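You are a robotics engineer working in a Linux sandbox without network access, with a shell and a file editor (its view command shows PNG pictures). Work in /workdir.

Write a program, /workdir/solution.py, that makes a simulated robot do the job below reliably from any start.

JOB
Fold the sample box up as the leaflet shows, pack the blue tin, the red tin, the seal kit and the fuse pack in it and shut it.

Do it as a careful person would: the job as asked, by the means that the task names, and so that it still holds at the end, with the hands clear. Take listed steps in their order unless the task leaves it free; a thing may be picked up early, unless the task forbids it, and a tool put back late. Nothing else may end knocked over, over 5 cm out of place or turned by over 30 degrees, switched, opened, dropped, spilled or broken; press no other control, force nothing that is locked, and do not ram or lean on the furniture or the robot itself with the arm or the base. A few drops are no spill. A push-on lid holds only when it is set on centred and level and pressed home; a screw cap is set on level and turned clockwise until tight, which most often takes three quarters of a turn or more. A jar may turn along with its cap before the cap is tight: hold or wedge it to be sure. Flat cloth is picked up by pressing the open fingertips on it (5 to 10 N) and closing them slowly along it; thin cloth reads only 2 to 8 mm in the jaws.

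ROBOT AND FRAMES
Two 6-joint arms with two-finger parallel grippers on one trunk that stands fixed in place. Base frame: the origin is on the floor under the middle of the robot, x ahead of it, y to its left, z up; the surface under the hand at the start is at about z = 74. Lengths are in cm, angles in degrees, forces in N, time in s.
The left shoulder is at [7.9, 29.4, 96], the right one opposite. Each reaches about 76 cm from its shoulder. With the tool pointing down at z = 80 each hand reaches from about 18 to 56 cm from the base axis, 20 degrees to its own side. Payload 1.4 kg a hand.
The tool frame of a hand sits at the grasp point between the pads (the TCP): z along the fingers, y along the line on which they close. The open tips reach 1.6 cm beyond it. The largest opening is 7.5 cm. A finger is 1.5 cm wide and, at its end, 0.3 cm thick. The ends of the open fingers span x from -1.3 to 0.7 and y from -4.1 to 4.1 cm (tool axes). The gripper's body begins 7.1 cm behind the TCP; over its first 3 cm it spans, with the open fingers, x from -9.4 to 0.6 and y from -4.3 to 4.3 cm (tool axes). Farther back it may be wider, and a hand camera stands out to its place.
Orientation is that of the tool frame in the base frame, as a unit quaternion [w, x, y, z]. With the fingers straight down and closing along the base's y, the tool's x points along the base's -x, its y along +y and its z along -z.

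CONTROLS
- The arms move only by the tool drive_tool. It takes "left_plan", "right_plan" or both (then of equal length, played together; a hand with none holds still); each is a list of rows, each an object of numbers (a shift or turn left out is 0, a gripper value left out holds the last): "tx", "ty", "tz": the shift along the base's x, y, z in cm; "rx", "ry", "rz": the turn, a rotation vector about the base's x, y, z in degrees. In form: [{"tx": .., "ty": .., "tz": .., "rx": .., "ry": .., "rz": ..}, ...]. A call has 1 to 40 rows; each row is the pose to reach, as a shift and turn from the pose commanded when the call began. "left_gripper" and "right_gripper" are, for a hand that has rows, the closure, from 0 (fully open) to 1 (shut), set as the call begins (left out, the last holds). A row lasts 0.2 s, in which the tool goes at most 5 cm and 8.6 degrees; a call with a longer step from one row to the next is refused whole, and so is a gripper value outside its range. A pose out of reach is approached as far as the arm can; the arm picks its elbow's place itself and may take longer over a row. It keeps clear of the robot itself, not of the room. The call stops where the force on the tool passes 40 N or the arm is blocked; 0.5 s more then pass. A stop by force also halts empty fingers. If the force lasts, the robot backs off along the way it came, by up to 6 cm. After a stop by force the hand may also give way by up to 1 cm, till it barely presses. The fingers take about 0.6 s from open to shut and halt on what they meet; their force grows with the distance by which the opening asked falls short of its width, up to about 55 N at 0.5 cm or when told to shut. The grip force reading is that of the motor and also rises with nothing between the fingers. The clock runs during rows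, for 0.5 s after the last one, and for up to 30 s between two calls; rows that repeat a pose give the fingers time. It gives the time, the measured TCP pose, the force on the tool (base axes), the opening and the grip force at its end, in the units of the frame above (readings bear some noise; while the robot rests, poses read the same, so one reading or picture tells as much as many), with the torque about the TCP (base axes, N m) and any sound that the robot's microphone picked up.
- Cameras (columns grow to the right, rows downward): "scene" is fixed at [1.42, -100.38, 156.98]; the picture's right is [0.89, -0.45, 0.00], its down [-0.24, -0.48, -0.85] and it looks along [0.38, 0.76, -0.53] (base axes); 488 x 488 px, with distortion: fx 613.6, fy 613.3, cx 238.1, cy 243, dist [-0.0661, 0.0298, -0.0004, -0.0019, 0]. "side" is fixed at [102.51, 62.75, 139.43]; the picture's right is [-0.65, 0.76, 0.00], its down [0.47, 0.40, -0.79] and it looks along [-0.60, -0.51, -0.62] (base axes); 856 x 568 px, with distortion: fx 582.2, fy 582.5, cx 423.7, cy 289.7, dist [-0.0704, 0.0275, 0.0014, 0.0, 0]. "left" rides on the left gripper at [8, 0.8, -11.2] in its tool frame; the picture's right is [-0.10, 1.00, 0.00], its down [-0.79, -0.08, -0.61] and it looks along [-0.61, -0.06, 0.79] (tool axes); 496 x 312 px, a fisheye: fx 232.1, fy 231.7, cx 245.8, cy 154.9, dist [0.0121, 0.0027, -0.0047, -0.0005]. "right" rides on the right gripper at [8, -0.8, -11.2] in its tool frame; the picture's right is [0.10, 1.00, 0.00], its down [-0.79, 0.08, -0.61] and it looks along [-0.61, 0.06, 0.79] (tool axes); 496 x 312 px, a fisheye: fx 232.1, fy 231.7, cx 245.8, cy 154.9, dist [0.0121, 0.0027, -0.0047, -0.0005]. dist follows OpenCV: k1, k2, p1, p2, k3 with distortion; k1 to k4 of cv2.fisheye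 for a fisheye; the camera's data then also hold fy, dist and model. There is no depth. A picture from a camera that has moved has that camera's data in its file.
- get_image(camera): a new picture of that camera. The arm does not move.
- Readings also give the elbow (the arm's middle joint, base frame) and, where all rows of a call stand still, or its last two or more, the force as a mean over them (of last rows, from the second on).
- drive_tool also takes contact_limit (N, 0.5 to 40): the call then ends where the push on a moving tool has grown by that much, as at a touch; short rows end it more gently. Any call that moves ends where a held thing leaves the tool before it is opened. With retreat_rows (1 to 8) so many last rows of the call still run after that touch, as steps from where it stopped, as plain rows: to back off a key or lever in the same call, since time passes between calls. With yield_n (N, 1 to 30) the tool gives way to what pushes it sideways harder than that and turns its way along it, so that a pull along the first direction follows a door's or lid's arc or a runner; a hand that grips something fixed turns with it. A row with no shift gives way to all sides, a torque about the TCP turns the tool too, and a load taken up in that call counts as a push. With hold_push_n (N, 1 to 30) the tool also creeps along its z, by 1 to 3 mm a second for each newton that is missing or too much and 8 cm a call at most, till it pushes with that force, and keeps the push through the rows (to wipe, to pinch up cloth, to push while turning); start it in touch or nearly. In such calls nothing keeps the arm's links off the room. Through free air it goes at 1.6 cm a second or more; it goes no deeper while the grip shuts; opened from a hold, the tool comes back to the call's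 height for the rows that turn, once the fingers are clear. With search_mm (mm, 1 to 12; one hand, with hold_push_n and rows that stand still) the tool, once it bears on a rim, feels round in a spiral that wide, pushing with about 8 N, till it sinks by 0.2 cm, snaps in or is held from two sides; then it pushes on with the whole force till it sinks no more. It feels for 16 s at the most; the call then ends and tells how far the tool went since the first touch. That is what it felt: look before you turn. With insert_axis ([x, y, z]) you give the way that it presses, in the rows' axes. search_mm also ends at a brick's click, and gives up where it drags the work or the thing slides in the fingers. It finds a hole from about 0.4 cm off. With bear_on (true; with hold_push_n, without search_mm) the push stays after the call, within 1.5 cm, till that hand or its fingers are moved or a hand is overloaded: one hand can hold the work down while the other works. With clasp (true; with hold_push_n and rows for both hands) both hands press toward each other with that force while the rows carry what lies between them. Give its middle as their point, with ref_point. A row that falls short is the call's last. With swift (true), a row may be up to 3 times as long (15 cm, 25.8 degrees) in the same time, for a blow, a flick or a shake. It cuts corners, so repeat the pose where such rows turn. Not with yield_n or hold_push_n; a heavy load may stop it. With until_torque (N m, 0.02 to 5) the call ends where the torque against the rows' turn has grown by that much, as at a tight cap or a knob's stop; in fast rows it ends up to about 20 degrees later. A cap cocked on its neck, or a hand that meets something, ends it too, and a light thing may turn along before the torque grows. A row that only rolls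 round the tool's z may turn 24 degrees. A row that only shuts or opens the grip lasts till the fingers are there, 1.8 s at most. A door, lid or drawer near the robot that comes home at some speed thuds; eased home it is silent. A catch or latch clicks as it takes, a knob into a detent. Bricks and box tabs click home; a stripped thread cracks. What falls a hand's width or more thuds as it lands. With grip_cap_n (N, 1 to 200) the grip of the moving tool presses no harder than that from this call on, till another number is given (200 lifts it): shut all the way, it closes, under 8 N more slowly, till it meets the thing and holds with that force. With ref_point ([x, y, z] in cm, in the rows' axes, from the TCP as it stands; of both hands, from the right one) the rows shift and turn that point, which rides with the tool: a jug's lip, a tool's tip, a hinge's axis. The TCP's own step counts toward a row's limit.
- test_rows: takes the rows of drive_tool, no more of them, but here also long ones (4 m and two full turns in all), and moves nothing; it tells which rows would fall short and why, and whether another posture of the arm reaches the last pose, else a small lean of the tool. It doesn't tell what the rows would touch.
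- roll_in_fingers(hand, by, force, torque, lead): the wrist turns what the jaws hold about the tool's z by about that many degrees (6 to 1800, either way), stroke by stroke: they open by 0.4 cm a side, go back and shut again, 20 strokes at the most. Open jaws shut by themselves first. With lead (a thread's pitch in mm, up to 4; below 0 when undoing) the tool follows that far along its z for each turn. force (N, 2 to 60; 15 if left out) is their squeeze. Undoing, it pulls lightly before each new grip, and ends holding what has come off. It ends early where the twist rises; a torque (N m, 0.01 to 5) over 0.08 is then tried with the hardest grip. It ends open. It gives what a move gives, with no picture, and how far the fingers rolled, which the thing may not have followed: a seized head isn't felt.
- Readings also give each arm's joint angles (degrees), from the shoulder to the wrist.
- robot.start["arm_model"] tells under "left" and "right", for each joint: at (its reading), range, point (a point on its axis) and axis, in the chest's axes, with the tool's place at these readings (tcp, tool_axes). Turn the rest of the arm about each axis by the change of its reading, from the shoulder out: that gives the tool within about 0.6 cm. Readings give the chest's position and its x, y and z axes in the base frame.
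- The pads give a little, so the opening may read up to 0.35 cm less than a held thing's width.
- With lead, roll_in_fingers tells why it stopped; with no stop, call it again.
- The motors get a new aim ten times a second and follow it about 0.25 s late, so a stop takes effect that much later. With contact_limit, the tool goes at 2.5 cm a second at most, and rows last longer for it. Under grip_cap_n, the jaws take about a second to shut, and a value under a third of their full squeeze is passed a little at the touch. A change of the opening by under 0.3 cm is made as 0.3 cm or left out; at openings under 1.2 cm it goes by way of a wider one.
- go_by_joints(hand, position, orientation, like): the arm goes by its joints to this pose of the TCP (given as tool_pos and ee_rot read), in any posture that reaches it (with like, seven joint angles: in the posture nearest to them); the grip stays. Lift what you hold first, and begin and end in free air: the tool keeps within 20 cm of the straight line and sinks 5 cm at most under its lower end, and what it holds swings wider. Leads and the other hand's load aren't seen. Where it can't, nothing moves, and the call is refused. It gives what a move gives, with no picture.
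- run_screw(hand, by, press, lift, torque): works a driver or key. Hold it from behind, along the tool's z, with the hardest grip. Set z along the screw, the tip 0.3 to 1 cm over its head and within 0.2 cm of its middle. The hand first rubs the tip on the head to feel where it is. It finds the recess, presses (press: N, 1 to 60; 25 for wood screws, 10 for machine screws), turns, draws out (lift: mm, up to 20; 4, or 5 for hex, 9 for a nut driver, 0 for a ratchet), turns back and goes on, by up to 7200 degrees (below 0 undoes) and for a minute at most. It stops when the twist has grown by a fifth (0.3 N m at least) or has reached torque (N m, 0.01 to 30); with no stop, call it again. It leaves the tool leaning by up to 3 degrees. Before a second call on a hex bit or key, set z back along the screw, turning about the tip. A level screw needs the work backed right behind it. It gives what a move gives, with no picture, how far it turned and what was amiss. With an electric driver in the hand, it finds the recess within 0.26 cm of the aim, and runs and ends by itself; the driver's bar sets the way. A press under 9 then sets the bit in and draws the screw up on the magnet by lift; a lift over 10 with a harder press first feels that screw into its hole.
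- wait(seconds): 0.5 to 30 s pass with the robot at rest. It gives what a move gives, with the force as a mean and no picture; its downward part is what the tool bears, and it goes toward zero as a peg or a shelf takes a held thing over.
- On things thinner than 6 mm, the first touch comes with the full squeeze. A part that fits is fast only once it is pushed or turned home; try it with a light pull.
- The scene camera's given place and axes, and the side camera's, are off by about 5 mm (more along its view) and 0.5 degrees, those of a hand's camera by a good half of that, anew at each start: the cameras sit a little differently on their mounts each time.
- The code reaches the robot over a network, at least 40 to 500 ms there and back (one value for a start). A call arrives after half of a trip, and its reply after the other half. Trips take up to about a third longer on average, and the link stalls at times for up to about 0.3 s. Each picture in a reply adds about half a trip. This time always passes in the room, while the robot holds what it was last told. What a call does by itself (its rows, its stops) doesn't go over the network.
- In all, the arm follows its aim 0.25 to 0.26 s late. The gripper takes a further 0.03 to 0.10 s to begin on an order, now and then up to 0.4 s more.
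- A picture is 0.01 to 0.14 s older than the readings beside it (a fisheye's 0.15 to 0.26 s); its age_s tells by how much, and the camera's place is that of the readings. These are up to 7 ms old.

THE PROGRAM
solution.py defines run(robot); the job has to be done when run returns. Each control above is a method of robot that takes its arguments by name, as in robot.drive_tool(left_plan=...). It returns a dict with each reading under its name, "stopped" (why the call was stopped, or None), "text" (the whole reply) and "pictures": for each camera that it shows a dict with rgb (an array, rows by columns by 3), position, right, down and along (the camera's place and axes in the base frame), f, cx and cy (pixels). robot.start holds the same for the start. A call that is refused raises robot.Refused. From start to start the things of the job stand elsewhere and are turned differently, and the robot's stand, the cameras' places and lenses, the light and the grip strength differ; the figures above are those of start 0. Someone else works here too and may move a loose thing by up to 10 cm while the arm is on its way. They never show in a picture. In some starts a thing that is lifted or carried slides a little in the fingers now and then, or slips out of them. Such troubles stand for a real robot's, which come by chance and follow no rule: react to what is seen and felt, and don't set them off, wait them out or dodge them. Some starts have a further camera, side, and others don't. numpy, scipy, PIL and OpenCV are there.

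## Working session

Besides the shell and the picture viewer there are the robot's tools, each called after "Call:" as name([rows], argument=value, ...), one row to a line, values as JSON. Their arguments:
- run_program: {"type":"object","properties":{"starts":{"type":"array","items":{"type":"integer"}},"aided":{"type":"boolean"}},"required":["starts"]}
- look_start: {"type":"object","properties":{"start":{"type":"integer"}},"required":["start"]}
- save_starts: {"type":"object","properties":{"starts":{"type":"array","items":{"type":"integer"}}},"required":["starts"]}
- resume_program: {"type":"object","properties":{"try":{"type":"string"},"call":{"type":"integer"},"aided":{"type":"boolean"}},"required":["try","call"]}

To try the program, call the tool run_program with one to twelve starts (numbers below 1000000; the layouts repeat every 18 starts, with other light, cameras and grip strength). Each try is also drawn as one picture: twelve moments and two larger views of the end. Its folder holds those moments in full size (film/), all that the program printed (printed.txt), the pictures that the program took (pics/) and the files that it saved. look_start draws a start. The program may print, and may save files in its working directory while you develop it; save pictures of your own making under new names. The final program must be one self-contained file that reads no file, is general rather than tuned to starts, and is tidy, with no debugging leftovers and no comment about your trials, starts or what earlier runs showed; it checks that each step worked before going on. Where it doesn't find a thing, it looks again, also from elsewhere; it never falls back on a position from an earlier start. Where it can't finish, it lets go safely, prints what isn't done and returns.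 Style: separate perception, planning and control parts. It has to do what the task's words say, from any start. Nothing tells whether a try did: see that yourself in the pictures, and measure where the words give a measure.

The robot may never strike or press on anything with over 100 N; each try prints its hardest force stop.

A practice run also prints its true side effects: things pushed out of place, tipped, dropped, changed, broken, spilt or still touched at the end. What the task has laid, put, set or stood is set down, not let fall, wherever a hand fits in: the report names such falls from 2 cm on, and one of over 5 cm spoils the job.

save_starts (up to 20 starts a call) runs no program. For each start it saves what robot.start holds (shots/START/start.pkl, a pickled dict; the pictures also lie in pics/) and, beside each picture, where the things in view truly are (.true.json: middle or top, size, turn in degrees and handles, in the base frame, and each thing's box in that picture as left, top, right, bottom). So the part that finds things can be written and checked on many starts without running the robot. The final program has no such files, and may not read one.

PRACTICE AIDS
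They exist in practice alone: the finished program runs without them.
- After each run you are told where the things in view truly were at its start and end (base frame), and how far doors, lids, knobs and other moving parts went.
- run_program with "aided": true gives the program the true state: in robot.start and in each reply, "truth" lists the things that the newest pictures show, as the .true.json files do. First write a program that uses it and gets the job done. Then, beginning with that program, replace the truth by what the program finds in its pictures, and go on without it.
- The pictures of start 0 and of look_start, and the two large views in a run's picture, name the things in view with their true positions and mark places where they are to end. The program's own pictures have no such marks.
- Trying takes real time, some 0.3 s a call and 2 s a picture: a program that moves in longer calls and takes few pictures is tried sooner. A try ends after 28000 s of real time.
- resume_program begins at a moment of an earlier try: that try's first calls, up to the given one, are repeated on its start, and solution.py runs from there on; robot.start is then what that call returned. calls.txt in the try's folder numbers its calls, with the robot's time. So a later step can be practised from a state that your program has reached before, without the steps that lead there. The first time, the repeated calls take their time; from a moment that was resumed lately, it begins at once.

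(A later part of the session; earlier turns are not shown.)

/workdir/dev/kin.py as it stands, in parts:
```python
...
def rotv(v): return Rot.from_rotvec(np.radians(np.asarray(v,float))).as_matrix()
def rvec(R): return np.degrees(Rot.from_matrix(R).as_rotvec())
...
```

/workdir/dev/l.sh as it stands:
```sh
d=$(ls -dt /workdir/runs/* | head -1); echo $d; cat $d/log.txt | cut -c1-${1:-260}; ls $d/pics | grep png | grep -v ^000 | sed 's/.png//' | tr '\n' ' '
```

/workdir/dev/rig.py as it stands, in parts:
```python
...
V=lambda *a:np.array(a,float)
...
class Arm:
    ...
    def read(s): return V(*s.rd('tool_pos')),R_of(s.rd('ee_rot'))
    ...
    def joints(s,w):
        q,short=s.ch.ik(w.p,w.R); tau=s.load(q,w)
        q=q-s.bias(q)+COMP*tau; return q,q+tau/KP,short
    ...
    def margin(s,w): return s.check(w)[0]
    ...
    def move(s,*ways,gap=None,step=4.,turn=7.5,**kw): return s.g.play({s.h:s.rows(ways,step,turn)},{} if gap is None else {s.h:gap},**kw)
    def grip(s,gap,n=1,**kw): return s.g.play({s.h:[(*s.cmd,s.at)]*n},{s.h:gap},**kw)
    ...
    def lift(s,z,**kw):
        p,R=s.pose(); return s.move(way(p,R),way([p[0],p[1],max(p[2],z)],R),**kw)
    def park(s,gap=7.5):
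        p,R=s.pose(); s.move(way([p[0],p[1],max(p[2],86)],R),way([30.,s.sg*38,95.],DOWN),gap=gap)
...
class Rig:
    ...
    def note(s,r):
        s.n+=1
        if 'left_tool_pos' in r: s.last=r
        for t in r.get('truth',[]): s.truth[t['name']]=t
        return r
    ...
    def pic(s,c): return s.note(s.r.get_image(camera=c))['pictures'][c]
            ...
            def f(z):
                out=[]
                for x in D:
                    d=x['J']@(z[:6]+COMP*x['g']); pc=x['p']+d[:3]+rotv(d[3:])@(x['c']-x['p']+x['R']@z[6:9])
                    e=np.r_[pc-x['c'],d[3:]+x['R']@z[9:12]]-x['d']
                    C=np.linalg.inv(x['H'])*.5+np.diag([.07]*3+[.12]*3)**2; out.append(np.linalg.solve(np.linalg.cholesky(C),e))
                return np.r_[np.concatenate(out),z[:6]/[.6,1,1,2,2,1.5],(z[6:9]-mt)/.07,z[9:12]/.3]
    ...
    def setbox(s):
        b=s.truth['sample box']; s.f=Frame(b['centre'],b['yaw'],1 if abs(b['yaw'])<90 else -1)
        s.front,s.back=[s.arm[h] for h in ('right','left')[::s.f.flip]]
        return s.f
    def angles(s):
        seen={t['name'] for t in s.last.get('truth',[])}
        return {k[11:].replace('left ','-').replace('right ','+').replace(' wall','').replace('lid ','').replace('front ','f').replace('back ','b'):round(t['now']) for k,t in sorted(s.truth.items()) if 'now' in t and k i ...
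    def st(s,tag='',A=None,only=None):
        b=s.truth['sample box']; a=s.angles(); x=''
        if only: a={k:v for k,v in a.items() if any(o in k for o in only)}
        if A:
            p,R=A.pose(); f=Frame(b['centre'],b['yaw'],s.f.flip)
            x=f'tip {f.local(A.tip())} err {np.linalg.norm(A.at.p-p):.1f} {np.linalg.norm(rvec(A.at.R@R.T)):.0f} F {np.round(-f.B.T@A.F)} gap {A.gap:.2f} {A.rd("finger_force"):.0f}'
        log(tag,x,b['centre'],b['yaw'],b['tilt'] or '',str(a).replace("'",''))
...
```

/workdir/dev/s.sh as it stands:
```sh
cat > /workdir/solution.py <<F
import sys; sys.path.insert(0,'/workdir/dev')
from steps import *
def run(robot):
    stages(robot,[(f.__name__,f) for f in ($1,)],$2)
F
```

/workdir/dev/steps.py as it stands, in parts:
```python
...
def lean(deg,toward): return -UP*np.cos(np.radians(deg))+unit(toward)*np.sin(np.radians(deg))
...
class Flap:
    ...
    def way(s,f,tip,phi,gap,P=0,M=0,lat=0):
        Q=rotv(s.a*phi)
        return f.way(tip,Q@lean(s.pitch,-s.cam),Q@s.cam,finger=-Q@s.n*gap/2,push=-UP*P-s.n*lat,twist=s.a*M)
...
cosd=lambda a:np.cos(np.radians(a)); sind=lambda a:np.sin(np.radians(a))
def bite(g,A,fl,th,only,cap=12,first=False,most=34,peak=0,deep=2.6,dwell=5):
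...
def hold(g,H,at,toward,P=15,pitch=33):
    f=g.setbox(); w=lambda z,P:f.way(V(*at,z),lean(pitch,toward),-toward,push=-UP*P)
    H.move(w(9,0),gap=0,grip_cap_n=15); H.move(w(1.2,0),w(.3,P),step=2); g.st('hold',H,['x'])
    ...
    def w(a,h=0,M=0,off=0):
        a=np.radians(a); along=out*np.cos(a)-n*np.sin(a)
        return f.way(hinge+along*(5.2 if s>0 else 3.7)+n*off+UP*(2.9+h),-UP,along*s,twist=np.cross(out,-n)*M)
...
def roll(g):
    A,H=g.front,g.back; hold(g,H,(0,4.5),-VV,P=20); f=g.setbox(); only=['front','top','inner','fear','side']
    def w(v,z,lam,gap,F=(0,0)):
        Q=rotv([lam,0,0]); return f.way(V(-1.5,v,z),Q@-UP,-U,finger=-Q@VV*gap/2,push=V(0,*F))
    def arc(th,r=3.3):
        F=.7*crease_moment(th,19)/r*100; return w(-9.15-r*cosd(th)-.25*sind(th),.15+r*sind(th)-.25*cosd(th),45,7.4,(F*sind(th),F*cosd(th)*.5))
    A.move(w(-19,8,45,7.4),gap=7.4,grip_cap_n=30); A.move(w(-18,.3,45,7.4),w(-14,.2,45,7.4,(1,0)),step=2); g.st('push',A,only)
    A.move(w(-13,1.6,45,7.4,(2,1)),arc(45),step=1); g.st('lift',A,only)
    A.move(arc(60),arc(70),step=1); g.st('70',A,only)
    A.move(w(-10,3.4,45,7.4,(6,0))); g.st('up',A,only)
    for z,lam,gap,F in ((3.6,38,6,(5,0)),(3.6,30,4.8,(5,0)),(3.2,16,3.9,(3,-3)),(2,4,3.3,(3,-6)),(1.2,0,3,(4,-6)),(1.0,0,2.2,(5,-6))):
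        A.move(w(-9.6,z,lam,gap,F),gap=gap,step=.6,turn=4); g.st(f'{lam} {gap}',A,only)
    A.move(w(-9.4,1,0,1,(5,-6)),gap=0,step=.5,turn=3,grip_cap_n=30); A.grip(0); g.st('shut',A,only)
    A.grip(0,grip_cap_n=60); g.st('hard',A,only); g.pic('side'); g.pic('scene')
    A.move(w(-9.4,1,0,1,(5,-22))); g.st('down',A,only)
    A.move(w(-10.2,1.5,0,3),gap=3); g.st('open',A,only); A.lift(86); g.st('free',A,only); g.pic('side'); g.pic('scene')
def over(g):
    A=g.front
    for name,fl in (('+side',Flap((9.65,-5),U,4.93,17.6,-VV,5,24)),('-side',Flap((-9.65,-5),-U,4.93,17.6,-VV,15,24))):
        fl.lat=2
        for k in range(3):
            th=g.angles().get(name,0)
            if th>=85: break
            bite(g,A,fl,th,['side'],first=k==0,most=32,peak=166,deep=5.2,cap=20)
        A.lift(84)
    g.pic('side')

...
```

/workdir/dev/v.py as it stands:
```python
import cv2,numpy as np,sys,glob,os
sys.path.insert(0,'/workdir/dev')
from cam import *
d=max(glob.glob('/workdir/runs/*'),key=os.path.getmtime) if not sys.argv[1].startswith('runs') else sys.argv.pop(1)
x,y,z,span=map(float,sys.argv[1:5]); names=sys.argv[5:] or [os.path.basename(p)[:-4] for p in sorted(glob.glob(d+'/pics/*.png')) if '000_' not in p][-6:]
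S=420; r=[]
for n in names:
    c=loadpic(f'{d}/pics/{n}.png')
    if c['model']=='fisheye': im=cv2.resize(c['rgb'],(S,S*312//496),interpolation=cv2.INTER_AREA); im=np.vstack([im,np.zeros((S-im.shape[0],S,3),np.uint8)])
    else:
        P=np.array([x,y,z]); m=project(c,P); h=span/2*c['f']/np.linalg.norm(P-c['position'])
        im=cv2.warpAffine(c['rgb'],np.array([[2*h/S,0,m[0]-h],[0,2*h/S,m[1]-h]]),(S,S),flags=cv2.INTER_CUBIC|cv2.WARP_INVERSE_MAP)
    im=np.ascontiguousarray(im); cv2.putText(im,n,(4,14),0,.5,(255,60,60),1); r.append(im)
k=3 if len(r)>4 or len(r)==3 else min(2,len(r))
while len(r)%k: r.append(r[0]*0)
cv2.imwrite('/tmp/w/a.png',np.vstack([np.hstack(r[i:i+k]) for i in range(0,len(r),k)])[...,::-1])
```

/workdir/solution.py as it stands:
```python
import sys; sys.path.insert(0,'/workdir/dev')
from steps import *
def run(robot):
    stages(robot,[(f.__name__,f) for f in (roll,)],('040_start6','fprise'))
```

```bash
cd /workdir; python3 - <<'E'
s=open('dev/steps.py').read()
i=s.index("    for z,lam,gap,F in ((3.6,38"); j=s.index("def over(g)")
s=s[:i]+'''    for z,lam,gap,F in ((3.6,38,6,(5,0)),(3.6,30,4.8,(5,0)),(3.2,16,3.9,(3,-3)),(2,4,3.5,(3,-8)),(1.,0,3.5,(4,-10)),(.8,0,3.5,(4,-10))):
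        A.move(w(-9.6,z,lam,gap,F),gap=gap,step=.6,turn=4); g.st(f'{lam} {gap}',A,only)
    for k in range(2):
        for cap in (20,60):
            A.move(w(-9.4,.8,0,1,(4,-20)),gap=0,step=.5,turn=3,grip_cap_n=cap); A.grip(0); g.st(f'shut {cap}',A,only)
        wait(g,6); g.st('dwell',A,only)
        A.move(w(-9.4,.8,0,1,(4,-28)),gap=0,grip_cap_n=22); A.grip(0,3); g.st('ease',A,only)
        A.grip(0,3,grip_cap_n=60); g.st('hard',A,only)
        if k==0: A.move(w(-9.6,2,0,2.5,(5,0)),gap=2.5); g.st('up',A,only)
    g.pic('side'); g.pic('scene')
def roll2(g):
    A,H=g.front,g.back; f=g.setbox(); only=['front','top','inner','fear','side']
    H.lift(83); w=lambda z,P:f.way(V(5.5,-8.4,z),lean(30,-VV),VV,push=-UP*P)
    H.move(w(8,0)); H.move(w(6,0),w(5.5,12),step=1); g.st('on',H,only); g.pic('side')
    H.move(w(5.4,32)); g.st('32',H,only)
    for cap in (30,15,60): A.grip(0,4,grip_cap_n=cap); g.st(cap,H,only)
    H.move(w(5.4,0),w(9,0)); A.grip(3); g.st('open',A,only); A.lift(86); g.st('free',A,only); g.pic('side'); g.pic('scene')
def wait(g,t): g.note(g.r.wait(seconds=t))
'''+s[j:]
open('dev/steps.py','w').write(s)
E
sh dev/s.sh roll,roll2 "('040_start6','fprise')"
```

```text
(no output)
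```

Call:
resume_program(try="040_start6", call=197, aided=true)

```text
start 6: the program ran to its end; ended at 501 s after 36 calls; force stops 0; side effects: sample box is still touched; sample box front is still touched; sample box inner is still touched; picture: runs/043_start6/film.png
truly, at the start (base frame, cm): sample box middle [39.1, -6.4, 74.1], turned 10.0 degrees; blue tin middle [49.8, -34.0, 74.9], turned -15.0 degrees; sample box inside top [39.0, -6.2, 74.3], turned 10.0 degrees; red tin middle [41.3, -41.3, 74.9], turned -170.0 degrees; seal kit middle [56.4, 25.5, 74.9], turned 14.0 degrees; fuse pack middle [43.1, 35.6, 74.9], turned 116.0 degrees; sample box inner wall middle [41.9, -23.3, 74.1], turned to 0.0 degrees (shut 90.0, open 0.0); sample box back wall middle [37.1, 5.1, 74.1], turned to -0.0 degrees (shut 90.0, open 0.0); sample box lid middle [35.3, 16.0, 74.1], turned to 0.0 degrees (shut 90.0, open 0.0); sample box wall top middle [41.4, -20.6, 74.1], turned to -0.0 degrees (shut 90.0, open 0.0); sample box left lid wing middle [24.3, 14.5, 74.1], turned to 0.0 degrees (shut 90.0, open 0.0); sample box front wall middle [41.0, -17.9, 74.1], turned to -0.0 degrees (shut 90.0, open 0.0); sample box left back ear middle [25.2, 3.0, 74.1], turned to 0.0 degrees (shut 90.0, open 0.0); sample box left front ear middle [29.1, -20.0, 74.1], turned to -0.0 degrees (shut 90.0, open 0.0); sample box right lid wing middle [46.2, 18.2, 74.1], turned to 0.0 degrees (shut 90.0, open 0.0); sample box lid flap middle [33.5, 26.5, 74.1], turned to 0.0 degrees (shut 90.0, open 0.0)
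truly, at the end (base frame, cm): sample box middle [35.8, -4.8, 74.1], turned -1.0 degrees; blue tin middle [49.8, -34.0, 74.9], turned -15.0 degrees; sample box inside top [35.8, -4.6, 74.3], turned -1.0 degrees; red tin middle [41.3, -41.3, 74.9], turned -170.0 degrees; seal kit middle [56.7, 25.8, 74.9], turned 15.0 degrees; fuse pack middle [43.1, 35.6, 74.9], turned 116.0 degrees; sample box front wall middle [35.6, -13.9, 76.6], turned to 90.6 degrees (shut 90.0, open 0.0); sample box inner wall middle [35.6, -13.3, 77.0], turned to 120.8 degrees (shut 90.0, open 0.0); sample box wall top middle [35.6, -13.6, 79.2], turned to 58.0 degrees (shut 90.0, open 0.0); sample box left front ear middle [28.8, -13.4, 76.7], turned to 90.0 degrees (shut 90.0, open 0.0); sample box right front ear middle [42.4, -13.7, 76.7], turned to 90.0 degrees (shut 90.0, open 0.0); sample box right side middle [45.5, -5.0, 76.6], turned to 88.1 degrees (shut 90.0, open 0.0); sample box right back ear middle [43.0, 4.2, 76.7], turned to 83.6 degrees (shut 90.0, open 0.0); sample box left side middle [26.0, -4.5, 76.6], turned to 88.2 degrees (shut 90.0, open 0.0); sample box left back ear middle [29.0, 4.5, 76.7], turned to 85.1 degrees (shut 90.0, open 0.0); sample box back wall middle [36.0, 6.9, 74.2], turned to 0.0 degrees (shut 90.0, open 0.0)
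truly, parts that move: sample box inner wall turns from 90 (shut) to 0 (open) degrees: 0 at the start, 0 to 126.1 on the way, 120.8 at the end; sample box back wall turns from 90 (shut) to 0 (open) degrees: -0 at the start, -0 to 0.2 on the way, 0 at the end; sample box lid turns from 90 (shut) to 0 (open) degrees: 0 at the start, 0 to 0 on the way, 0 at the end; sample box wall top turns from 90 (shut) to 0 (open) degrees: -0 at the start, -0 to 58 on the way, 58 at the end; sample box left lid wing turns from 90 (shut) to 0 (open) degrees: 0 at the start, 0 to 0 on the way, 0 at the end; sample box front wall turns from 90 (shut) to 0 (open) degrees: -0 at the start, -0 to 90.6 on the way, 90.6 at the end; sample box left back ear turns from 90 (shut) to 0 (open) degrees: 0 at the start, 0 to 85.1 on the way, 85.1 at the end; sample box left front ear turns from 90 (shut) to 0 (open) degrees: -0 at the start, -0 to 91.2 on the way, 90 at the end
ckpt roll 229
```

```bash
cd /workdir; sh dev/l.sh 220 | tail -n +10; python3 dev/v.py 36.3 -11 78 26 
```

```text
16 3.9 tip [-1.61 -7.41  3.89] err 0.3 1 F [ 3.  4. -4.] gap 3.93 1 [35.7, -4.8, 74.1] -1.0  {front: 90, inner: 101, -fear: 90, -side: 85, +fear: 91, +side: 83, wall top: 11}
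4 3.5 tip [-1.67 -7.48  2.98] err 0.9 2 F [  2.   5. -11.] gap 3.49 3 [35.7, -4.8, 74.1] -1.0  {front: 90, inner: 113, -fear: 91, -side: 85, +fear: 91, +side: 84, wall top: 17}
0 3.5 tip [-1.7  -7.44  2.11] err 1.2 2 F [  5.   8. -16.] gap 3.51 5 [35.7, -4.8, 74.1] -1.0  {front: 90, inner: 116, -fear: 91, -side: 85, +fear: 91, +side: 85, wall top: 23}
0 3.5 tip [-1.59 -7.46  0.98] err 0.4 2 F [-1.  5. -9.] gap 3.51 4 [35.7, -4.8, 74.1] -1.0  {front: 90, inner: 119, -fear: 90, -side: 85, +fear: 90, +side: 85, wall top: 22}
shut 20 tip [-1.55 -7.94  0.3 ] err 1.0 2 F [  0.   1. -16.] gap 2.73 16 [35.7, -4.8, 74.1] -1.0  {front: 90, inner: 125, -fear: 90, -side: 86, +fear: 90, +side: 86, wall top: 27}
shut 60 tip [-1.58 -8.1   0.3 ] err 0.9 2 F [  2.   2. -16.] gap 2.25 47 [35.7, -4.8, 74.1] -1.0  {front: 90, inner: 125, -fear: 90, -side: 87, +fear: 90, +side: 87, wall top: 35}
dwell tip [-1.69 -8.2   0.29] err 0.8 2 F [ -2.   3. -16.] gap 2.04 47 [35.8, -4.8, 74.1] -1.0  {front: 90, inner: 125, -fear: 90, -side: 87, +fear: 90, +side: 87, wall top: 38}
ease tip [-1.72 -8.23  0.29] err 0.8 2 F [  1.   3. -25.] gap 2.04 23 [35.8, -4.8, 74.1] -1.0  {front: 90, inner: 125, -fear: 90, -side: 88, +fear: 90, +side: 88, wall top: 38}
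hard tip [-1.72 -8.27  0.3 ] err 0.8 2 F [  0.   5. -24.] gap 1.93 52 [35.8, -4.8, 74.1] -1.0  {front: 90, inner: 125, -fear: 90, -side: 88, +fear: 90, +side: 88, wall top: 40}
up tip [-1.69 -7.92  0.53] err 1.5 1 F [-0.  5.  4.] gap 2.58 5 [35.8, -4.8, 74.2] -1.0  {front: 90, inner: 125, -fear: 90, -side: 88, +fear: 90, +side: 88, wall top: 31}
shut 20 tip [-1.76 -8.32  0.34] err 0.7 1 F [  1.   1. -16.] gap 1.83 17 [35.8, -4.8, 74.1] -1.0  {front: 90, inner: 125, -fear: 90, -side: 88, +fear: 90, +side: 88, wall top: 41}
shut 60 tip [-1.74 -8.57  0.31] err 0.6 1 F [  0.   4. -17.] gap 1.26 45 [35.8, -4.8, 74.1] -1.0  {front: 90, inner: 123, -fear: 90, -side: 88, +fear: 90, +side: 88, wall top: 51}
dwell tip [-1.75 -8.59  0.32] err 0.6 1 F [  0.   5. -18.] gap 1.18 39 [35.8, -4.8, 74.1] -1.0  {front: 90, inner: 122, -fear: 90, -side: 88, +fear: 90, +side: 88, wall top: 54}
ease tip [-1.78 -8.6   0.35] err 0.6 1 F [  2.   5. -25.] gap 1.15 23 [35.8, -4.8, 74.1] -1.0  {front: 90, inner: 122, -fear: 90, -side: 88, +fear: 90, +side: 88, wall top: 54}
hard tip [-1.77 -8.64  0.35] err 0.5 1 F [  1.   6. -24.] gap 1.07 58 [35.8, -4.8, 74.1] -1.0  {front: 90, inner: 122, -fear: 90, -side: 88, +fear: 90, +side: 88, wall top: 55}
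ckpt roll 229 t 495.3
== roll2
  TEXT 499.6 ['left SHORT: row 2 (row 2: the arm would meet the other arm; short by 2.2 cm and 0.0 degrees)']
STOP  [35.8, -4.8, 74.1] -1.0  {front: 91, inner: 121, -bear: 85, -fear: 90, -side: 88, +bear: 84, +fear: 90, +side: 88, wall top: 58}
242_side 275_side 276_scene 279_side 280_scene 
```

```bash
cd /workdir; python3 - <<'E'
s=open('dev/steps.py').read()
i=s.index("def roll2(g)"); j=s.index("def wait(g")
s=s[:i]+'''def probe(g,A,w):
    p,R=A.cmd; p1,R1=A.ch.fk(A.joints(w)[1])
    r=g.r.test_rows(**{A.h+'_plan':[dict(zip(('tx','ty','tz','rx','ry','rz'),map(float,np.r_[p1+UP*k-p,rvec(R1@R.T)]))) for k in (0,)]})
    return r['text']
def roll2(g):
    A,H=g.front,g.back; f=g.setbox(); only=['front','top','inner']
    def w(v,z,F): return f.way(V(-1.5,v,z),-UP,-U,push=V(0,*F))
    for cap in (30,22):
        A.move(w(-8.5,2.8,(4,9)),gap=1.8); g.st('up',A,only)
        A.move(w(-8.9,2.8,(4,0)),gap=0,grip_cap_n=60); A.grip(0,3); g.st('hard',A,only)
        A.move(w(-8.9,1.5,(4,-31)),gap=0,grip_cap_n=cap); g.st(cap,A,only); A.grip(0,8); g.st(cap,A,only)
    H.lift(90)
    for u in (-8,-5,5,8):
        for name,al,cam in (('vert+v',-UP,VV),('vert-u',-UP,-U),('l30',lean(30,-VV),VV),('l30-u',lean(30,-VV),-U),('l-18',lean(18,VV),VV),('out',lean(25,-U*np.sign(u)),VV)):
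            x=f.way(V(u,-8.5,5.6),al,cam,push=-UP*32); t=probe(g,H,x)
            log(u,name,round(H.margin(x)),t[:130].replace('\\n',' '))
'''+s[j:]
open('dev/steps.py','w').write(s)
E
sh dev/s.sh roll2 "('043_start6','roll')"
```

```text
(no output)
```

Call:
resume_program(try="043_start6", call=229, aided=true)

```text
start 6: the program ran to its end; ended at 524 s after 35 calls; force stops 0; side effects: sample box front is still touched; sample box inner is still touched; picture: runs/044_start6/film.png
truly, at the start (base frame, cm): sample box middle [39.1, -6.4, 74.1], turned 10.0 degrees; blue tin middle [49.8, -34.0, 74.9], turned -15.0 degrees; sample box inside top [39.0, -6.2, 74.3], turned 10.0 degrees; red tin middle [41.3, -41.3, 74.9], turned -170.0 degrees; seal kit middle [56.4, 25.5, 74.9], turned 14.0 degrees; fuse pack middle [43.1, 35.6, 74.9], turned 116.0 degrees; sample box inner wall middle [41.9, -23.3, 74.1], turned to 0.0 degrees (shut 90.0, open 0.0); sample box back wall middle [37.1, 5.1, 74.1], turned to -0.0 degrees (shut 90.0, open 0.0); sample box lid middle [35.3, 16.0, 74.1], turned to 0.0 degrees (shut 90.0, open 0.0); sample box wall top middle [41.4, -20.6, 74.1], turned to -0.0 degrees (shut 90.0, open 0.0); sample box left lid wing middle [24.3, 14.5, 74.1], turned to 0.0 degrees (shut 90.0, open 0.0); sample box front wall middle [41.0, -17.9, 74.1], turned to -0.0 degrees (shut 90.0, open 0.0); sample box left back ear middle [25.2, 3.0, 74.1], turned to 0.0 degrees (shut 90.0, open 0.0); sample box left front ear middle [29.1, -20.0, 74.1], turned to -0.0 degrees (shut 90.0, open 0.0); sample box right lid wing middle [46.2, 18.2, 74.1], turned to 0.0 degrees (shut 90.0, open 0.0); sample box lid flap middle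 [33.5, 26.5, 74.1], turned to 0.0 degrees (shut 90.0, open 0.0)
truly, at the end (base frame, cm): sample box middle [35.8, -4.7, 74.2], turned -1.0 degrees; blue tin middle [49.8, -34.0, 74.9], turned -15.0 degrees; sample box inside top [35.8, -4.5, 74.3], turned -1.0 degrees; red tin middle [41.3, -41.3, 74.9], turned -170.0 degrees; seal kit middle [56.7, 25.8, 74.9], turned 15.0 degrees; fuse pack middle [43.1, 35.6, 74.9], turned 116.0 degrees; sample box inner wall middle [35.6, -13.2, 77.0], turned to 119.2 degrees (shut 90.0, open 0.0); sample box front wall middle [35.6, -13.8, 76.6], turned to 90.5 degrees (shut 90.0, open 0.0); sample box wall top middle [35.6, -13.5, 79.2], turned to 60.2 degrees (shut 90.0, open 0.0); sample box left front ear middle [28.8, -13.4, 76.7], turned to 90.0 degrees (shut 90.0, open 0.0); sample box right front ear middle [42.4, -13.7, 76.7], turned to 90.0 degrees (shut 90.0, open 0.0); sample box left side middle [26.0, -4.5, 76.6], turned to 88.0 degrees (shut 90.0, open 0.0); sample box right side middle [45.5, -4.9, 76.6], turned to 88.0 degrees (shut 90.0, open 0.0); sample box left back ear middle [29.0, 4.5, 76.7], turned to 85.1 degrees (shut 90.0, open 0.0); sample box right back ear middle [43.0, 4.3, 76.7], turned to 83.6 degrees (shut 90.0, open 0.0); sample box back wall middle [36.0, 6.9, 74.2], turned to -0.0 degrees (shut 90.0, open 0.0)
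truly, parts that move: sample box inner wall turns from 90 (shut) to 0 (open) degrees: 0 at the start, 0 to 126.1 on the way, 119.2 at the end; sample box back wall turns from 90 (shut) to 0 (open) degrees: -0 at the start, -0 to 3.6 on the way, -0 at the end; sample box lid turns from 90 (shut) to 0 (open) degrees: 0 at the start, 0 to 0 on the way, 0 at the end; sample box wall top turns from 90 (shut) to 0 (open) degrees: -0 at the start, -0 to 60.2 on the way, 60.2 at the end; sample box left lid wing turns from 90 (shut) to 0 (open) degrees: 0 at the start, 0 to 0 on the way, 0 at the end; sample box front wall turns from 90 (shut) to 0 (open) degrees: -0 at the start, -0 to 90.7 on the way, 90.5 at the end; sample box left back ear turns from 90 (shut) to 0 (open) degrees: 0 at the start, 0 to 85.1 on the way, 85.1 at the end; sample box left front ear turns from 90 (shut) to 0 (open) degrees: -0 at the start, -0 to 91.2 on the way, 90 at the end
ckpt roll2 240
```

```bash
cd /workdir; sh dev/l.sh 190 
```

```text
/workdir/runs/044_start6
== roll2
up tip [-1.73 -8.29  2.92] err 0.4 1 F [-1.  3.  7.] gap 1.78 4 [35.8, -4.7, 74.4] -1.0 2 {front: 90, inner: 122, wall top: 39}
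hard tip [-1.79 -8.79  2.58] err 0.4 0 F [1. 3. 1.] gap 0.82 50 [35.8, -4.7, 74.1] -1.0  {front: 91, inner: 123, wall top: 56}
30 tip [-2.16 -9.    2.26] err 1.0 1 F [  3.   4. -34.] gap 0.84 30 [35.8, -4.7, 74.1] -1.0  {front: 91, inner: 121, wall top: 58}
30 tip [-2.21 -8.97  2.24] err 1.0 1 F [  3.   4. -34.] gap 0.84 30 [35.8, -4.7, 74.1] -1.0  {front: 90, inner: 120, wall top: 59}
up tip [-1.55 -8.28  2.91] err 0.3 1 F [4. 6. 7.] gap 1.64 4 [35.8, -4.7, 74.7] -1.0 4 {front: 90, inner: 122, wall top: 46}
hard tip [-1.61 -8.79  2.3 ] err 0.6 0 F [-2. -0.  0.] gap 0.82 55 [35.8, -4.7, 74.1] -1.0  {front: 91, inner: 123, wall top: 56}
22 tip [-1.89 -8.92  2.09] err 0.7 1 F [ -0.   2. -34.] gap 0.84 26 [35.8, -4.7, 74.1] -1.0  {front: 91, inner: 121, wall top: 58}
22 tip [-1.97 -8.94  1.97] err 0.7 1 F [ -0.   3. -33.] gap 0.84 26 [35.8, -4.7, 74.1] -1.0  {front: 90, inner: 120, wall top: 60}
-8 vert+v 4 left hand would fall short: row 1 (row 1: the arm would meet the other arm; short by 17.6 cm and 26.0 degrees; no clear posture re
-8 vert-u 8 left hand would fall short: row 1 (row 1: the arm would meet the other arm; short by 14.0 cm and 60.0 degrees; no clear posture re
-8 l30 0 every row is in reach
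-8 l30-u -2 left hand would fall short: row 1 (row 1: the arm would meet the robot's body; short by 4.7 cm and 19.0 degrees; no clear posture 
-8 l-18 -663 left hand would fall short: row 1 (row 1: the arm would meet the other arm; short by 18.9 cm and 26.0 degrees; another posture of 
-8 out -8 left hand would fall short: row 1 (row 1: the arm would meet the other arm; short by 17.3 cm and 26.0 degrees; another posture of 
-5 vert+v -127 left hand would fall short: row 1 (row 1: the arm would meet the other arm; short by 16.8 cm and 25.0 degrees; no clear posture re
-5 vert-u 8 left hand would fall short: row 1 (row 1: the arm would meet the other arm; short by 14.0 cm and 60.0 degrees; no clear posture re
-5 l30 8 every row is in reach
-5 l30-u 6 every row is in reach
-5 l-18 -781 left hand would fall short: row 1 (row 1: the arm would meet the other arm; short by 17.8 cm and 25.0 degrees; no clear posture re
-5 out 0 left hand would fall short: row 1 (row 1: the arm would meet the other arm; short by 17.2 cm and 27.0 degrees; no clear posture re
5 vert+v -655 left hand would fall short: row 1 (row 1: the arm would meet the other arm; short by 12.6 cm and 20.0 degrees; no clear posture re
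5 vert-u -594 left hand would fall short: row 1 (row 1: the arm would meet the other arm; short by 10.3 cm and 45.0 degrees; no clear posture re
5 l30 33 left hand would fall short: row 1 (row 1: the arm would meet the other arm; short by 8.8 cm and 14.0 degrees; no clear posture rea
5 l30-u 35 left hand would fall short: row 1 (row 1: the arm would meet the other arm; short by 9.3 cm and 38.0 degrees; another posture of t
5 l-18 -1258 left hand would fall short: row 1 (row 1: the arm would meet the other arm; short by 14.7 cm and 22.0 degrees; no clear posture re
5 out -1342 left hand would fall short: row 1 (row 1: the arm would meet the other arm; short by 11.6 cm and 16.0 degrees; no clear posture re
8 vert+v -836 left hand would fall short: row 1 (row 1: the arm would meet the other arm; short by 11.6 cm and 19.0 degrees; no clear posture re
8 vert-u -801 left hand would fall short: row 1 (row 1: the arm would meet the other arm; short by 10.4 cm and 45.0 degrees; no clear posture re
8 l30 25 left hand would fall short: row 1 (row 1: the arm would meet the other arm; short by 10.3 cm and 15.0 degrees; no clear posture re
8 l30-u 21 every row is in reach
8 l-18 -1423 left hand would fall short: row 1 (row 1: the arm would meet the other arm; short by 13.7 cm and 21.0 degrees; no clear posture re
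8 out -1553 left hand would fall short: row 1 (row 1: the arm would meet the other arm; short by 11.3 cm and 16.0 degrees; no clear posture re
ckpt roll2 240 t 515.7
277_scene 
```

```bash
cd /workdir; cat >> dev/steps.py <<'E'
def fw(f,v,z,lam,gap,F=(0,0),lead=-1,u=-1.5,M=0):
    Q=rotv([lam,0,0]); return f.way(V(u,v,z),Q@-UP,-U,finger=lead*Q@VV*gap/2,push=V(0,*F),twist=-U*M)
def fup(g):
    A,H=g.front,g.back; fl=Flap((-2.6,-14.4),-VV,5.15,19,-U,9,24); only=['front','top','inner','fear']
    for k in range(3):
        a=g.angles(); th=a.get('wall top',0)+a.get('inner',0)
        if th>=10: break
        bite(g,A,fl,0,only,first=k==0)
    A.lift(80); hold(g,H,(0,4.5),-VV,P=20); f=g.setbox()
    w=lambda v,z,F=(0,0):fw(f,v,z,45,7.4,F)
    def arc(th,r):
        F=.22/r*100; return w(-9.15-r*cosd(th)-.25*sind(th),.15+r*sind(th)-.25*cosd(th),(F*sind(th),F*cosd(th)*.5))
    A.move(w(-22,5),gap=7.4,grip_cap_n=30); A.move(w(-21,.2,(0,-2)),w(-18.3,.2,(1,-2)),step=1.5); g.st('push',A,only)
    A.move(arc(15,8.7),arc(30,8.3),step=1); g.st('lift',A,only)
    A.move(arc(50,6.5),arc(70,4.6),arc(88,4.4),step=1.5); g.st('up',A,only); wait(g,5)
    A.move(arc(60,4.4),w(-17,3),w(-19,8)); g.st('rest',A,only)
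def sweep(g):
    A=g.front; f=g.setbox(); only=['front','top','inner','fear','side']; r=2.2
    w=lambda v,z,lam,gap,F=(0,0):fw(f,v,z,lam,gap,F,1)
    A.move(w(-17,7,35,4.5),gap=4.5); A.move(w(-13,6,35,4.5),w(-10,7.1,25,4.5,(4,0)),step=1.5); g.st('up',A,only)
    for b in (0,20,40,60,80,95):
        F=11.5
        A.move(w(-9.15+r*sind(b)-.45*cosd(b),5.07+r*cosd(b)+.15*sind(b),25-b*.15,4.5,(F*cosd(b),-F*sind(b))),step=1); g.st(f'b {b}',A,only)
    for v,z,lam,gap,F in ((-6.3,3.8,8,3.6,(0,-12)),(-6.3,2.4,0,3.3,(2,-12)),(-6.5,1.3,0,3,(3,-8))):
        A.move(w(v,z,lam,gap,F),gap=gap,step=.6,turn=4); g.st(f'{lam} {gap}',A,only)
    A.move(w(-8.4,1.3,0,1,(3,-4)),gap=0,step=.5,turn=3,grip_cap_n=30); A.grip(0); g.st('shut',A,only)
    A.grip(0,grip_cap_n=60); g.st('hard',A,only); g.pic('side'); g.pic('scene')
    A.grip(3); g.st('open',A,only); A.lift(86); g.st('free',A,only); g.pic('side'); g.pic('scene')
E
sh dev/s.sh fup,sweep "('040_start6','ears')"
```

```text
(no output)
```

Call:
resume_program(try="040_start6", call=150, aided=true)

```text
start 6: the program ran to its end; ended at 424 s after 48 calls; force stops 0; side effects: sample box is still touched; picture: runs/045_start6/film.png
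truly, at the start (base frame, cm): sample box middle [39.1, -6.4, 74.1], turned 10.0 degrees; blue tin middle [49.8, -34.0, 74.9], turned -15.0 degrees; sample box inside top [39.0, -6.2, 74.3], turned 10.0 degrees; red tin middle [41.3, -41.3, 74.9], turned -170.0 degrees; seal kit middle [56.4, 25.5, 74.9], turned 14.0 degrees; fuse pack middle [43.1, 35.6, 74.9], turned 116.0 degrees; sample box inner wall middle [41.9, -23.3, 74.1], turned to 0.0 degrees (shut 90.0, open 0.0); sample box back wall middle [37.1, 5.1, 74.1], turned to -0.0 degrees (shut 90.0, open 0.0); sample box lid middle [35.3, 16.0, 74.1], turned to 0.0 degrees (shut 90.0, open 0.0); sample box wall top middle [41.4, -20.6, 74.1], turned to -0.0 degrees (shut 90.0, open 0.0); sample box left lid wing middle [24.3, 14.5, 74.1], turned to 0.0 degrees (shut 90.0, open 0.0); sample box front wall middle [41.0, -17.9, 74.1], turned to -0.0 degrees (shut 90.0, open 0.0); sample box left back ear middle [25.2, 3.0, 74.1], turned to 0.0 degrees (shut 90.0, open 0.0); sample box left front ear middle [29.1, -20.0, 74.1], turned to -0.0 degrees (shut 90.0, open 0.0); sample box right lid wing middle [46.2, 18.2, 74.1], turned to 0.0 degrees (shut 90.0, open 0.0); sample box lid flap middle [33.5, 26.5, 74.1], turned to 0.0 degrees (shut 90.0, open 0.0)
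truly, at the end (base frame, cm): sample box middle [35.8, -4.4, 74.1], turned -1.0 degrees; blue tin middle [49.8, -34.0, 74.9], turned -15.0 degrees; sample box inside top [35.8, -4.3, 74.3], turned -1.0 degrees; red tin middle [41.3, -41.3, 74.9], turned -170.0 degrees; seal kit middle [56.7, 25.8, 74.9], turned 15.0 degrees; fuse pack middle [43.1, 35.6, 74.9], turned 116.0 degrees; sample box wall top middle [35.6, -13.3, 79.2], turned to 69.6 degrees (shut 90.0, open 0.0); sample box back wall middle [36.0, 7.2, 74.2], turned to 0.0 degrees (shut 90.0, open 0.0); sample box left back ear middle [29.0, 4.8, 76.7], turned to 85.2 degrees (shut 90.0, open 0.0); sample box right back ear middle [43.0, 4.5, 76.7], turned to 83.8 degrees (shut 90.0, open 0.0); sample box inner wall middle [35.6, -12.9, 76.9], turned to 108.5 degrees (shut 90.0, open 0.0); sample box front wall middle [35.6, -13.6, 76.6], turned to 89.8 degrees (shut 90.0, open 0.0); sample box left side middle [26.1, -4.2, 76.6], turned to 88.4 degrees (shut 90.0, open 0.0); sample box left front ear middle [28.8, -13.1, 76.7], turned to 89.6 degrees (shut 90.0, open 0.0); sample box right side middle [45.5, -4.7, 76.6], turned to 88.3 degrees (shut 90.0, open 0.0); sample box right front ear middle [42.4, -13.4, 76.7], turned to 89.6 degrees (shut 90.0, open 0.0)
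truly, parts that move: sample box inner wall turns from 90 (shut) to 0 (open) degrees: 0 at the start, -0.1 to 109 on the way, 108.5 at the end; sample box back wall turns from 90 (shut) to 0 (open) degrees: -0 at the start, -2.8 to 0.3 on the way, 0 at the end; sample box lid turns from 90 (shut) to 0 (open) degrees: 0 at the start, 0 to 2.3 on the way, 0 at the end; sample box wall top turns from 90 (shut) to 0 (open) degrees: -0 at the start, -0.1 to 90.5 on the way, 69.6 at the end; sample box left lid wing turns from 90 (shut) to 0 (open) degrees: 0 at the start, 0 to 0.1 on the way, 0.1 at the end; sample box front wall turns from 90 (shut) to 0 (open) degrees: -0 at the start, -2.4 to 92.2 on the way, 89.8 at the end; sample box left back ear turns from 90 (shut) to 0 (open) degrees: 0 at the start, -9 to 163 on the way, 85.2 at the end; sample box left front ear turns from 90 (shut) to 0 (open) degrees: -0 at the start, -8.9 to 161.8 on the way, 89.6 at the end
ckpt fup 178
ckpt sweep 198
```

```bash
cd /workdir; sh dev/l.sh 200 | grep -v ^squeeze 
```

```text
/workdir/runs/045_start6
== fup
rock 24 d 1.5 tip [ -3.27 -14.93   1.44] err 0.5 1 F [ -3.   1. -24.] gap 4.91 0 [35.8, -3.8, 74.2] -1.0  {-fear: 85, +fear: 83}
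open tip [ -2.88 -16.46   1.18] err 0.4 1 F [-4. -3. -3.] gap 7.48 0 [35.8, -3.8, 74.2] -1.0  {-fear: 85, +fear: 83}
rock 24 d 1.5 tip [ -3.06 -15.63   1.69] err 0.5 1 F [  0.   6. -25.] gap 6.26 11 [35.8, -4.1, 74.2] -1.0  {inner: 17, -fear: 85, +fear: 83, wall top: 18}
open tip [ -2.62 -16.62   1.19] err 0.4 2 F [-3. -1. -3.] gap 7.50 0 [35.8, -4.1, 74.2] -1.0  {inner: 4, -fear: 85, +fear: 83, wall top: 4}
rock 24 d 1.5 tip [ -3.07 -15.47   1.67] err 0.5 1 F [  1.   6. -26.] gap 6.19 9 [35.8, -4.5, 74.2] -1.0  {inner: 22, -fear: 85, +fear: 83, wall top: 21}
open tip [ -2.7  -16.56   1.15] err 0.3 1 F [-4. -1. -3.] gap 7.50 0 [35.8, -4.4, 74.2] -1.0  {inner: 7, -fear: 85, +fear: 83, wall top: 7}
hold tip [-0.39  5.2   0.49] err 0.8 2 F [  1.   0. -23.] gap 0.00 0 [35.8, -4.4, 74.1] -1.0  {}
push tip [ -1.09 -16.11   2.64] err 0.6 1 F [ 4.  0. -5.] gap 7.50 0 [35.8, -4.4, 74.1] -1.0  {inner: 7, -fear: 85, +fear: 83, wall top: 7}
lift tip [ -1.32 -14.2    6.42] err 0.5 1 F [ 0.  2. -1.] gap 7.50 0 [35.8, -4.4, 74.1] -1.0  {front: 16, inner: 16, -fear: 85, +fear: 83, wall top: 16}
up tip [-1.18 -6.55  8.42] err 1.3 2 F [-6.  8. -4.] gap 7.50 0 [35.8, -4.4, 74.1] -1.0  {front: 91, inner: 10, -fear: 104, +fear: 99, wall top: 13}
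rest tip [ -1.77 -16.08  10.4 ] err 0.5 1 F [ 5. -2.  0.] gap 7.50 0 [35.8, -4.4, 74.1] -1.0  {front: 51, inner: 10, -fear: 85, +fear: 84, wall top: 9}
ckpt fup 178 t 399.3
== sweep
up tip [ -1.53 -11.17   6.3 ] err 0.8 2 F [1. 2. 2.] gap 4.49 0 [35.8, -4.4, 74.1] -1.0  {front: 90, inner: 10, -fear: 90, -side: 84, +fear: 90, +side: 82, wall top: 9}
b 0 tip [-1.62 -8.9   7.41] err 2.8 7 F [5. 4. 0.] gap 4.47 0 [35.8, -4.4, 74.1] -1.0  {front: 92, inner: 18, -fear: 105, -side: 83, +fear: 101, +side: 82, wall top: 19}
b 20 tip [-1.59 -8.32  7.14] err 2.5 7 F [ 1.  3. -2.] gap 4.47 0 [35.8, -4.4, 74.1] -1.0  {front: 92, inner: 21, -fear: 108, -side: 83, +fear: 104, +side: 82, wall top: 25}
b 40 tip [-1.6  -7.79  6.61] err 2.3 5 F [-0.  4. -3.] gap 4.49 0 [35.8, -4.4, 74.1] -1.0  {front: 92, inner: 22, -fear: 108, -side: 83, +fear: 104, +side: 82, wall top: 36}
b 60 tip [-1.5  -7.52  5.8 ] err 2.0 5 F [ 3.  1. -5.] gap 4.51 1 [35.8, -4.4, 74.1] -1.0  {front: 91, inner: 24, -fear: 100, -side: 83, +fear: 98, +side: 82, wall top: 49}
b 80 tip [-1.39 -8.04  4.71] err 1.2 3 F [-2. -2. -5.] gap 4.54 2 [35.8, -4.4, 74.1] -1.0  {front: 83, inner: 29, -fear: 89, -side: 85, +fear: 89, +side: 85, wall top: 70}
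b 95 tip [-1.41 -8.1   4.33] err 1.0 3 F [-0. -4. -6.] gap 4.56 3 [35.8, -4.4, 74.1] -1.0  {front: 84, inner: 39, -fear: 89, -side: 86, +fear: 89, +side: 86, wall top: 68}
8 3.6 tip [-1.48 -8.38  2.34] err 1.2 1 F [ 5.  1. -4.] gap 3.61 1 [35.8, -4.4, 74.1] -1.0  {front: 88, inner: 58, -fear: 89, -side: 89, +fear: 89, +side: 89, wall top: 87}
0 3.3 tip [-1.47 -7.72  1.02] err 1.4 0 F [ 4.  2. -4.] gap 3.36 1 [35.8, -4.4, 74.1] -1.0  {front: 88, inner: 60, -fear: 90, -side: 89, +fear: 90, +side: 89, wall top: 90}
0 3 tip [-1.52 -7.83  0.84] err 0.5 0 F [ 3.  2. -5.] gap 2.98 2 [35.8, -4.4, 74.1] -1.0  {front: 88, inner: 64, -fear: 90, -side: 89, +fear: 90, +side: 89, wall top: 90}
shut tip [-1.47 -8.59  0.88] err 0.5 1 F [-2.  4.  0.] gap 1.26 21 [35.8, -4.4, 74.1] -1.0  {front: 90, inner: 105, -fear: 90, -side: 88, +fear: 90, +side: 88, wall top: 69}
hard tip [-1.49 -8.81  0.84] err 0.5 0 F [-1.  2. -1.] gap 0.84 58 [35.8, -4.4, 74.1] -1.0  {front: 90, inner: 109, -fear: 90, -side: 88, +fear: 90, +side: 88, wall top: 71}
open tip [-1.17 -8.15  0.82] err 0.9 2 F [-0.  1. -0.] gap 3.04 0 [35.8, -4.4, 74.1] -1.0  {front: 90, inner: 109, -fear: 90, -side: 88, +fear: 90, +side: 88, wall top: 70}
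free tip [-1.3  -8.31 10.16] err 0.3 0 F [1. 0. 2.] gap 3.04 0 [35.8, -4.4, 74.1] -1.0  {front: 90, inner: 108, -fear: 90, -side: 88, +fear: 90, +side: 88, wall top: 70}
ckpt sweep 198 t 422.8
237_side 238_scene 241_side 242_scene 
```

```bash
cd /workdir; ls runs/045_start6; tail -8 runs/045_start6/calls.txt | cut -c1-250; python3 dev/v.py 36.3 -8 77 28 241_side 242_scene
```

```text
calls.txt
ears.pkl
film
film.png
fup.pkl
joints.txt
log.txt
pics
printed.txt
solution.py
sweep.pkl
191 417.8 s drive_tool
192 418.8 s drive_tool
193 419.2 s get_image
194 419.7 s get_image
195 421.1 s drive_tool
196 422.8 s drive_tool
197 423.1 s get_image
198 423.6 s get_image
```

View /tmp/w/a.png

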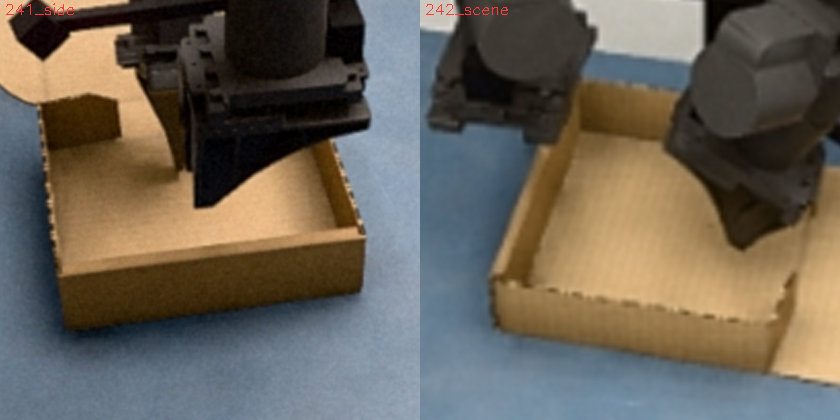

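```bash
cd /workdir; cat >> dev/steps.py <<'E'
def home(g):
    A=g.front; f=g.setbox(); only=['front','top','inner']; g.back.lift(88); g.back.park()
    w=lambda z,P:f.way(V(0,-9.2,z),lean(18,-VV),-VV,push=-UP*P)
    A.move(w(9,0),gap=0,grip_cap_n=20); A.move(w(6.2,0),w(5.6,4),step=1); g.st('on',A,only); log(g.last['text'],list(g.last))
    for P in (12,20,27,33): A.move(w(5.4,P),step=1); g.st(P,A,only)
    wait(g,5); A.move(w(5.6,0),w(9,0)); g.st('free',A,only)
E
sh dev/s.sh home "('045_start6','sweep')"
```

```text
(no output)
```

Call:
resume_program(try="045_start6", call=198, aided=true)

```text
start 6: the program ran to its end; ended at 448 s after 10 calls; force stops 0; side effects: none; picture: runs/046_start6/film.png
truly, at the start (base frame, cm): sample box middle [39.1, -6.4, 74.1], turned 10.0 degrees; blue tin middle [49.8, -34.0, 74.9], turned -15.0 degrees; sample box inside top [39.0, -6.2, 74.3], turned 10.0 degrees; red tin middle [41.3, -41.3, 74.9], turned -170.0 degrees; seal kit middle [56.4, 25.5, 74.9], turned 14.0 degrees; fuse pack middle [43.1, 35.6, 74.9], turned 116.0 degrees; sample box inner wall middle [41.9, -23.3, 74.1], turned to 0.0 degrees (shut 90.0, open 0.0); sample box back wall middle [37.1, 5.1, 74.1], turned to -0.0 degrees (shut 90.0, open 0.0); sample box lid middle [35.3, 16.0, 74.1], turned to 0.0 degrees (shut 90.0, open 0.0); sample box wall top middle [41.4, -20.6, 74.1], turned to -0.0 degrees (shut 90.0, open 0.0); sample box left lid wing middle [24.3, 14.5, 74.1], turned to 0.0 degrees (shut 90.0, open 0.0); sample box front wall middle [41.0, -17.9, 74.1], turned to -0.0 degrees (shut 90.0, open 0.0); sample box left back ear middle [25.2, 3.0, 74.1], turned to 0.0 degrees (shut 90.0, open 0.0);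 sample box left front ear middle [29.1, -20.0, 74.1], turned to -0.0 degrees (shut 90.0, open 0.0); sample box right lid wing middle [46.2, 18.2, 74.1], turned to 0.0 degrees (shut 90.0, open 0.0); sample box lid flap middle [33.5, 26.5, 74.1], turned to 0.0 degrees (shut 90.0, open 0.0)
truly, at the end (base frame, cm): sample box middle [35.8, -4.5, 74.2], turned -1.0 degrees; blue tin middle [49.8, -34.0, 74.9], turned -15.0 degrees; sample box inside top [35.8, -4.3, 74.3], turned -1.0 degrees; red tin middle [41.3, -41.3, 74.9], turned -170.0 degrees; seal kit middle [56.7, 25.8, 74.9], turned 15.0 degrees; fuse pack middle [43.1, 35.6, 74.9], turned 116.0 degrees; sample box inner wall middle [35.5, -14.2, 79.5], turned to 62.9 degrees (shut 90.0, open 0.0); sample box wall top middle [35.5, -16.6, 78.4], turned to 46.6 degrees (shut 90.0, open 0.0); sample box front wall middle [35.5, -15.1, 76.1], turned to 52.8 degrees (shut 90.0, open 0.0); sample box right front ear middle [42.5, -13.8, 76.9], turned to 83.8 degrees (shut 90.0, open 0.0); sample box left front ear middle [28.6, -13.4, 76.8], turned to 85.1 degrees (shut 90.0, open 0.0); sample box right side middle [45.6, -4.7, 76.6], turned to 84.4 degrees (shut 90.0, open 0.0); sample box left side middle [25.9, -4.3, 76.6], turned to 86.1 degrees (shut 90.0, open 0.0); sample box left back ear middle [28.9, 4.7, 76.8], turned to 85.2 degrees (shut 90.0, open 0.0); sample box right back ear middle [43.1, 4.5, 76.9], turned to 83.8 degrees (shut 90.0, open 0.0); sample box back wall middle [36.0, 7.1, 74.2], turned to -0.0 degrees (shut 90.0, open 0.0)
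truly, parts that move: sample box inner wall turns from 90 (shut) to 0 (open) degrees: 0 at the start, -0.1 to 109 on the way, 62.9 at the end; sample box back wall turns from 90 (shut) to 0 (open) degrees: -0 at the start, -0 to 0.1 on the way, -0 at the end; sample box lid turns from 90 (shut) to 0 (open) degrees: 0 at the start, 0 to 0 on the way, 0 at the end; sample box wall top turns from 90 (shut) to 0 (open) degrees: -0 at the start, -0 to 90.5 on the way, 46.6 at the end; sample box left lid wing turns from 90 (shut) to 0 (open) degrees: 0 at the start, 0 to 0 on the way, 0 at the end; sample box front wall turns from 90 (shut) to 0 (open) degrees: -0 at the start, -0.2 to 92.2 on the way, 52.8 at the end; sample box left back ear turns from 90 (shut) to 0 (open) degrees: 0 at the start, 0 to 85.5 on the way, 85.2 at the end; sample box left front ear turns from 90 (shut) to 0 (open) degrees: -0 at the start, -0 to 108.3 on the way, 85.1 at the end
ckpt home 208
```

```bash
cd /workdir; sh dev/l.sh 400 | grep -v '^squeeze\|^left_\|^right_' 
```

```text
/workdir/runs/046_start6
== home
on tip [ 0.03 -8.88  5.95] err 0.4 1 F [ 2.  4. -7.] gap 0.00 45 [35.8, -4.5, 74.1] -1.0  {front: 53, inner: 66, wall top: 50}
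t: 435.0
right joints allow a turn about the tool's z of: [170.0, -70.0]
chest position: [-0.0, -0.01, 95.98]
chest axes: [[1.0, 0.0, 0.0001], [0.0, 1.0, 0.0], [-0.0001, 0.0, 1.0]] ['stopped', 'text', 't', 'left_tool_pos', 'left_ee_rot', 'left_ft_force', 'left_ft_torque', 'left_finger_gap', 'left_finger_force', 'left_joint angles', 'left_elbow', 'right_tool_pos', 'right_ee_rot', 'right_ft_force', 'right_ft_torque', 'right_finger_gap', 'right_finger_force', 'right_joint angles', 'right_elbow', "right joint
12 tip [ 0.02 -8.6   5.5 ] err 0.5 2 F [  3.   3. -14.] gap 0.00 44 [35.8, -4.5, 74.1] -1.0  {front: 57, inner: 71, wall top: 50}
20 tip [-0.07 -8.63  5.54] err 0.5 2 F [ -1.  -2. -21.] gap 0.00 44 [35.8, -4.5, 74.1] -1.0  {front: 58, inner: 75, wall top: 46}
27 tip [-0.17 -8.61  5.53] err 0.5 1 F [  3.   4. -29.] gap 0.00 45 [35.8, -4.5, 74.1] -1.0  {front: 58, inner: 78, wall top: 44}
33 tip [-0.22 -8.87  5.36] err 0.3 1 F [  1.   1. -34.] gap 0.00 44 [35.8, -4.5, 74.1] -1.0  {front: 59, inner: 80, wall top: 41}
free tip [-0.23 -9.15  8.65] err 0.4 1 F [ 0. -0.  2.] gap 0.00 45 [35.8, -4.5, 74.2] -1.0  {front: 53, inner: 63, wall top: 47}
ckpt home 208 t 448.2
243_scene 
```

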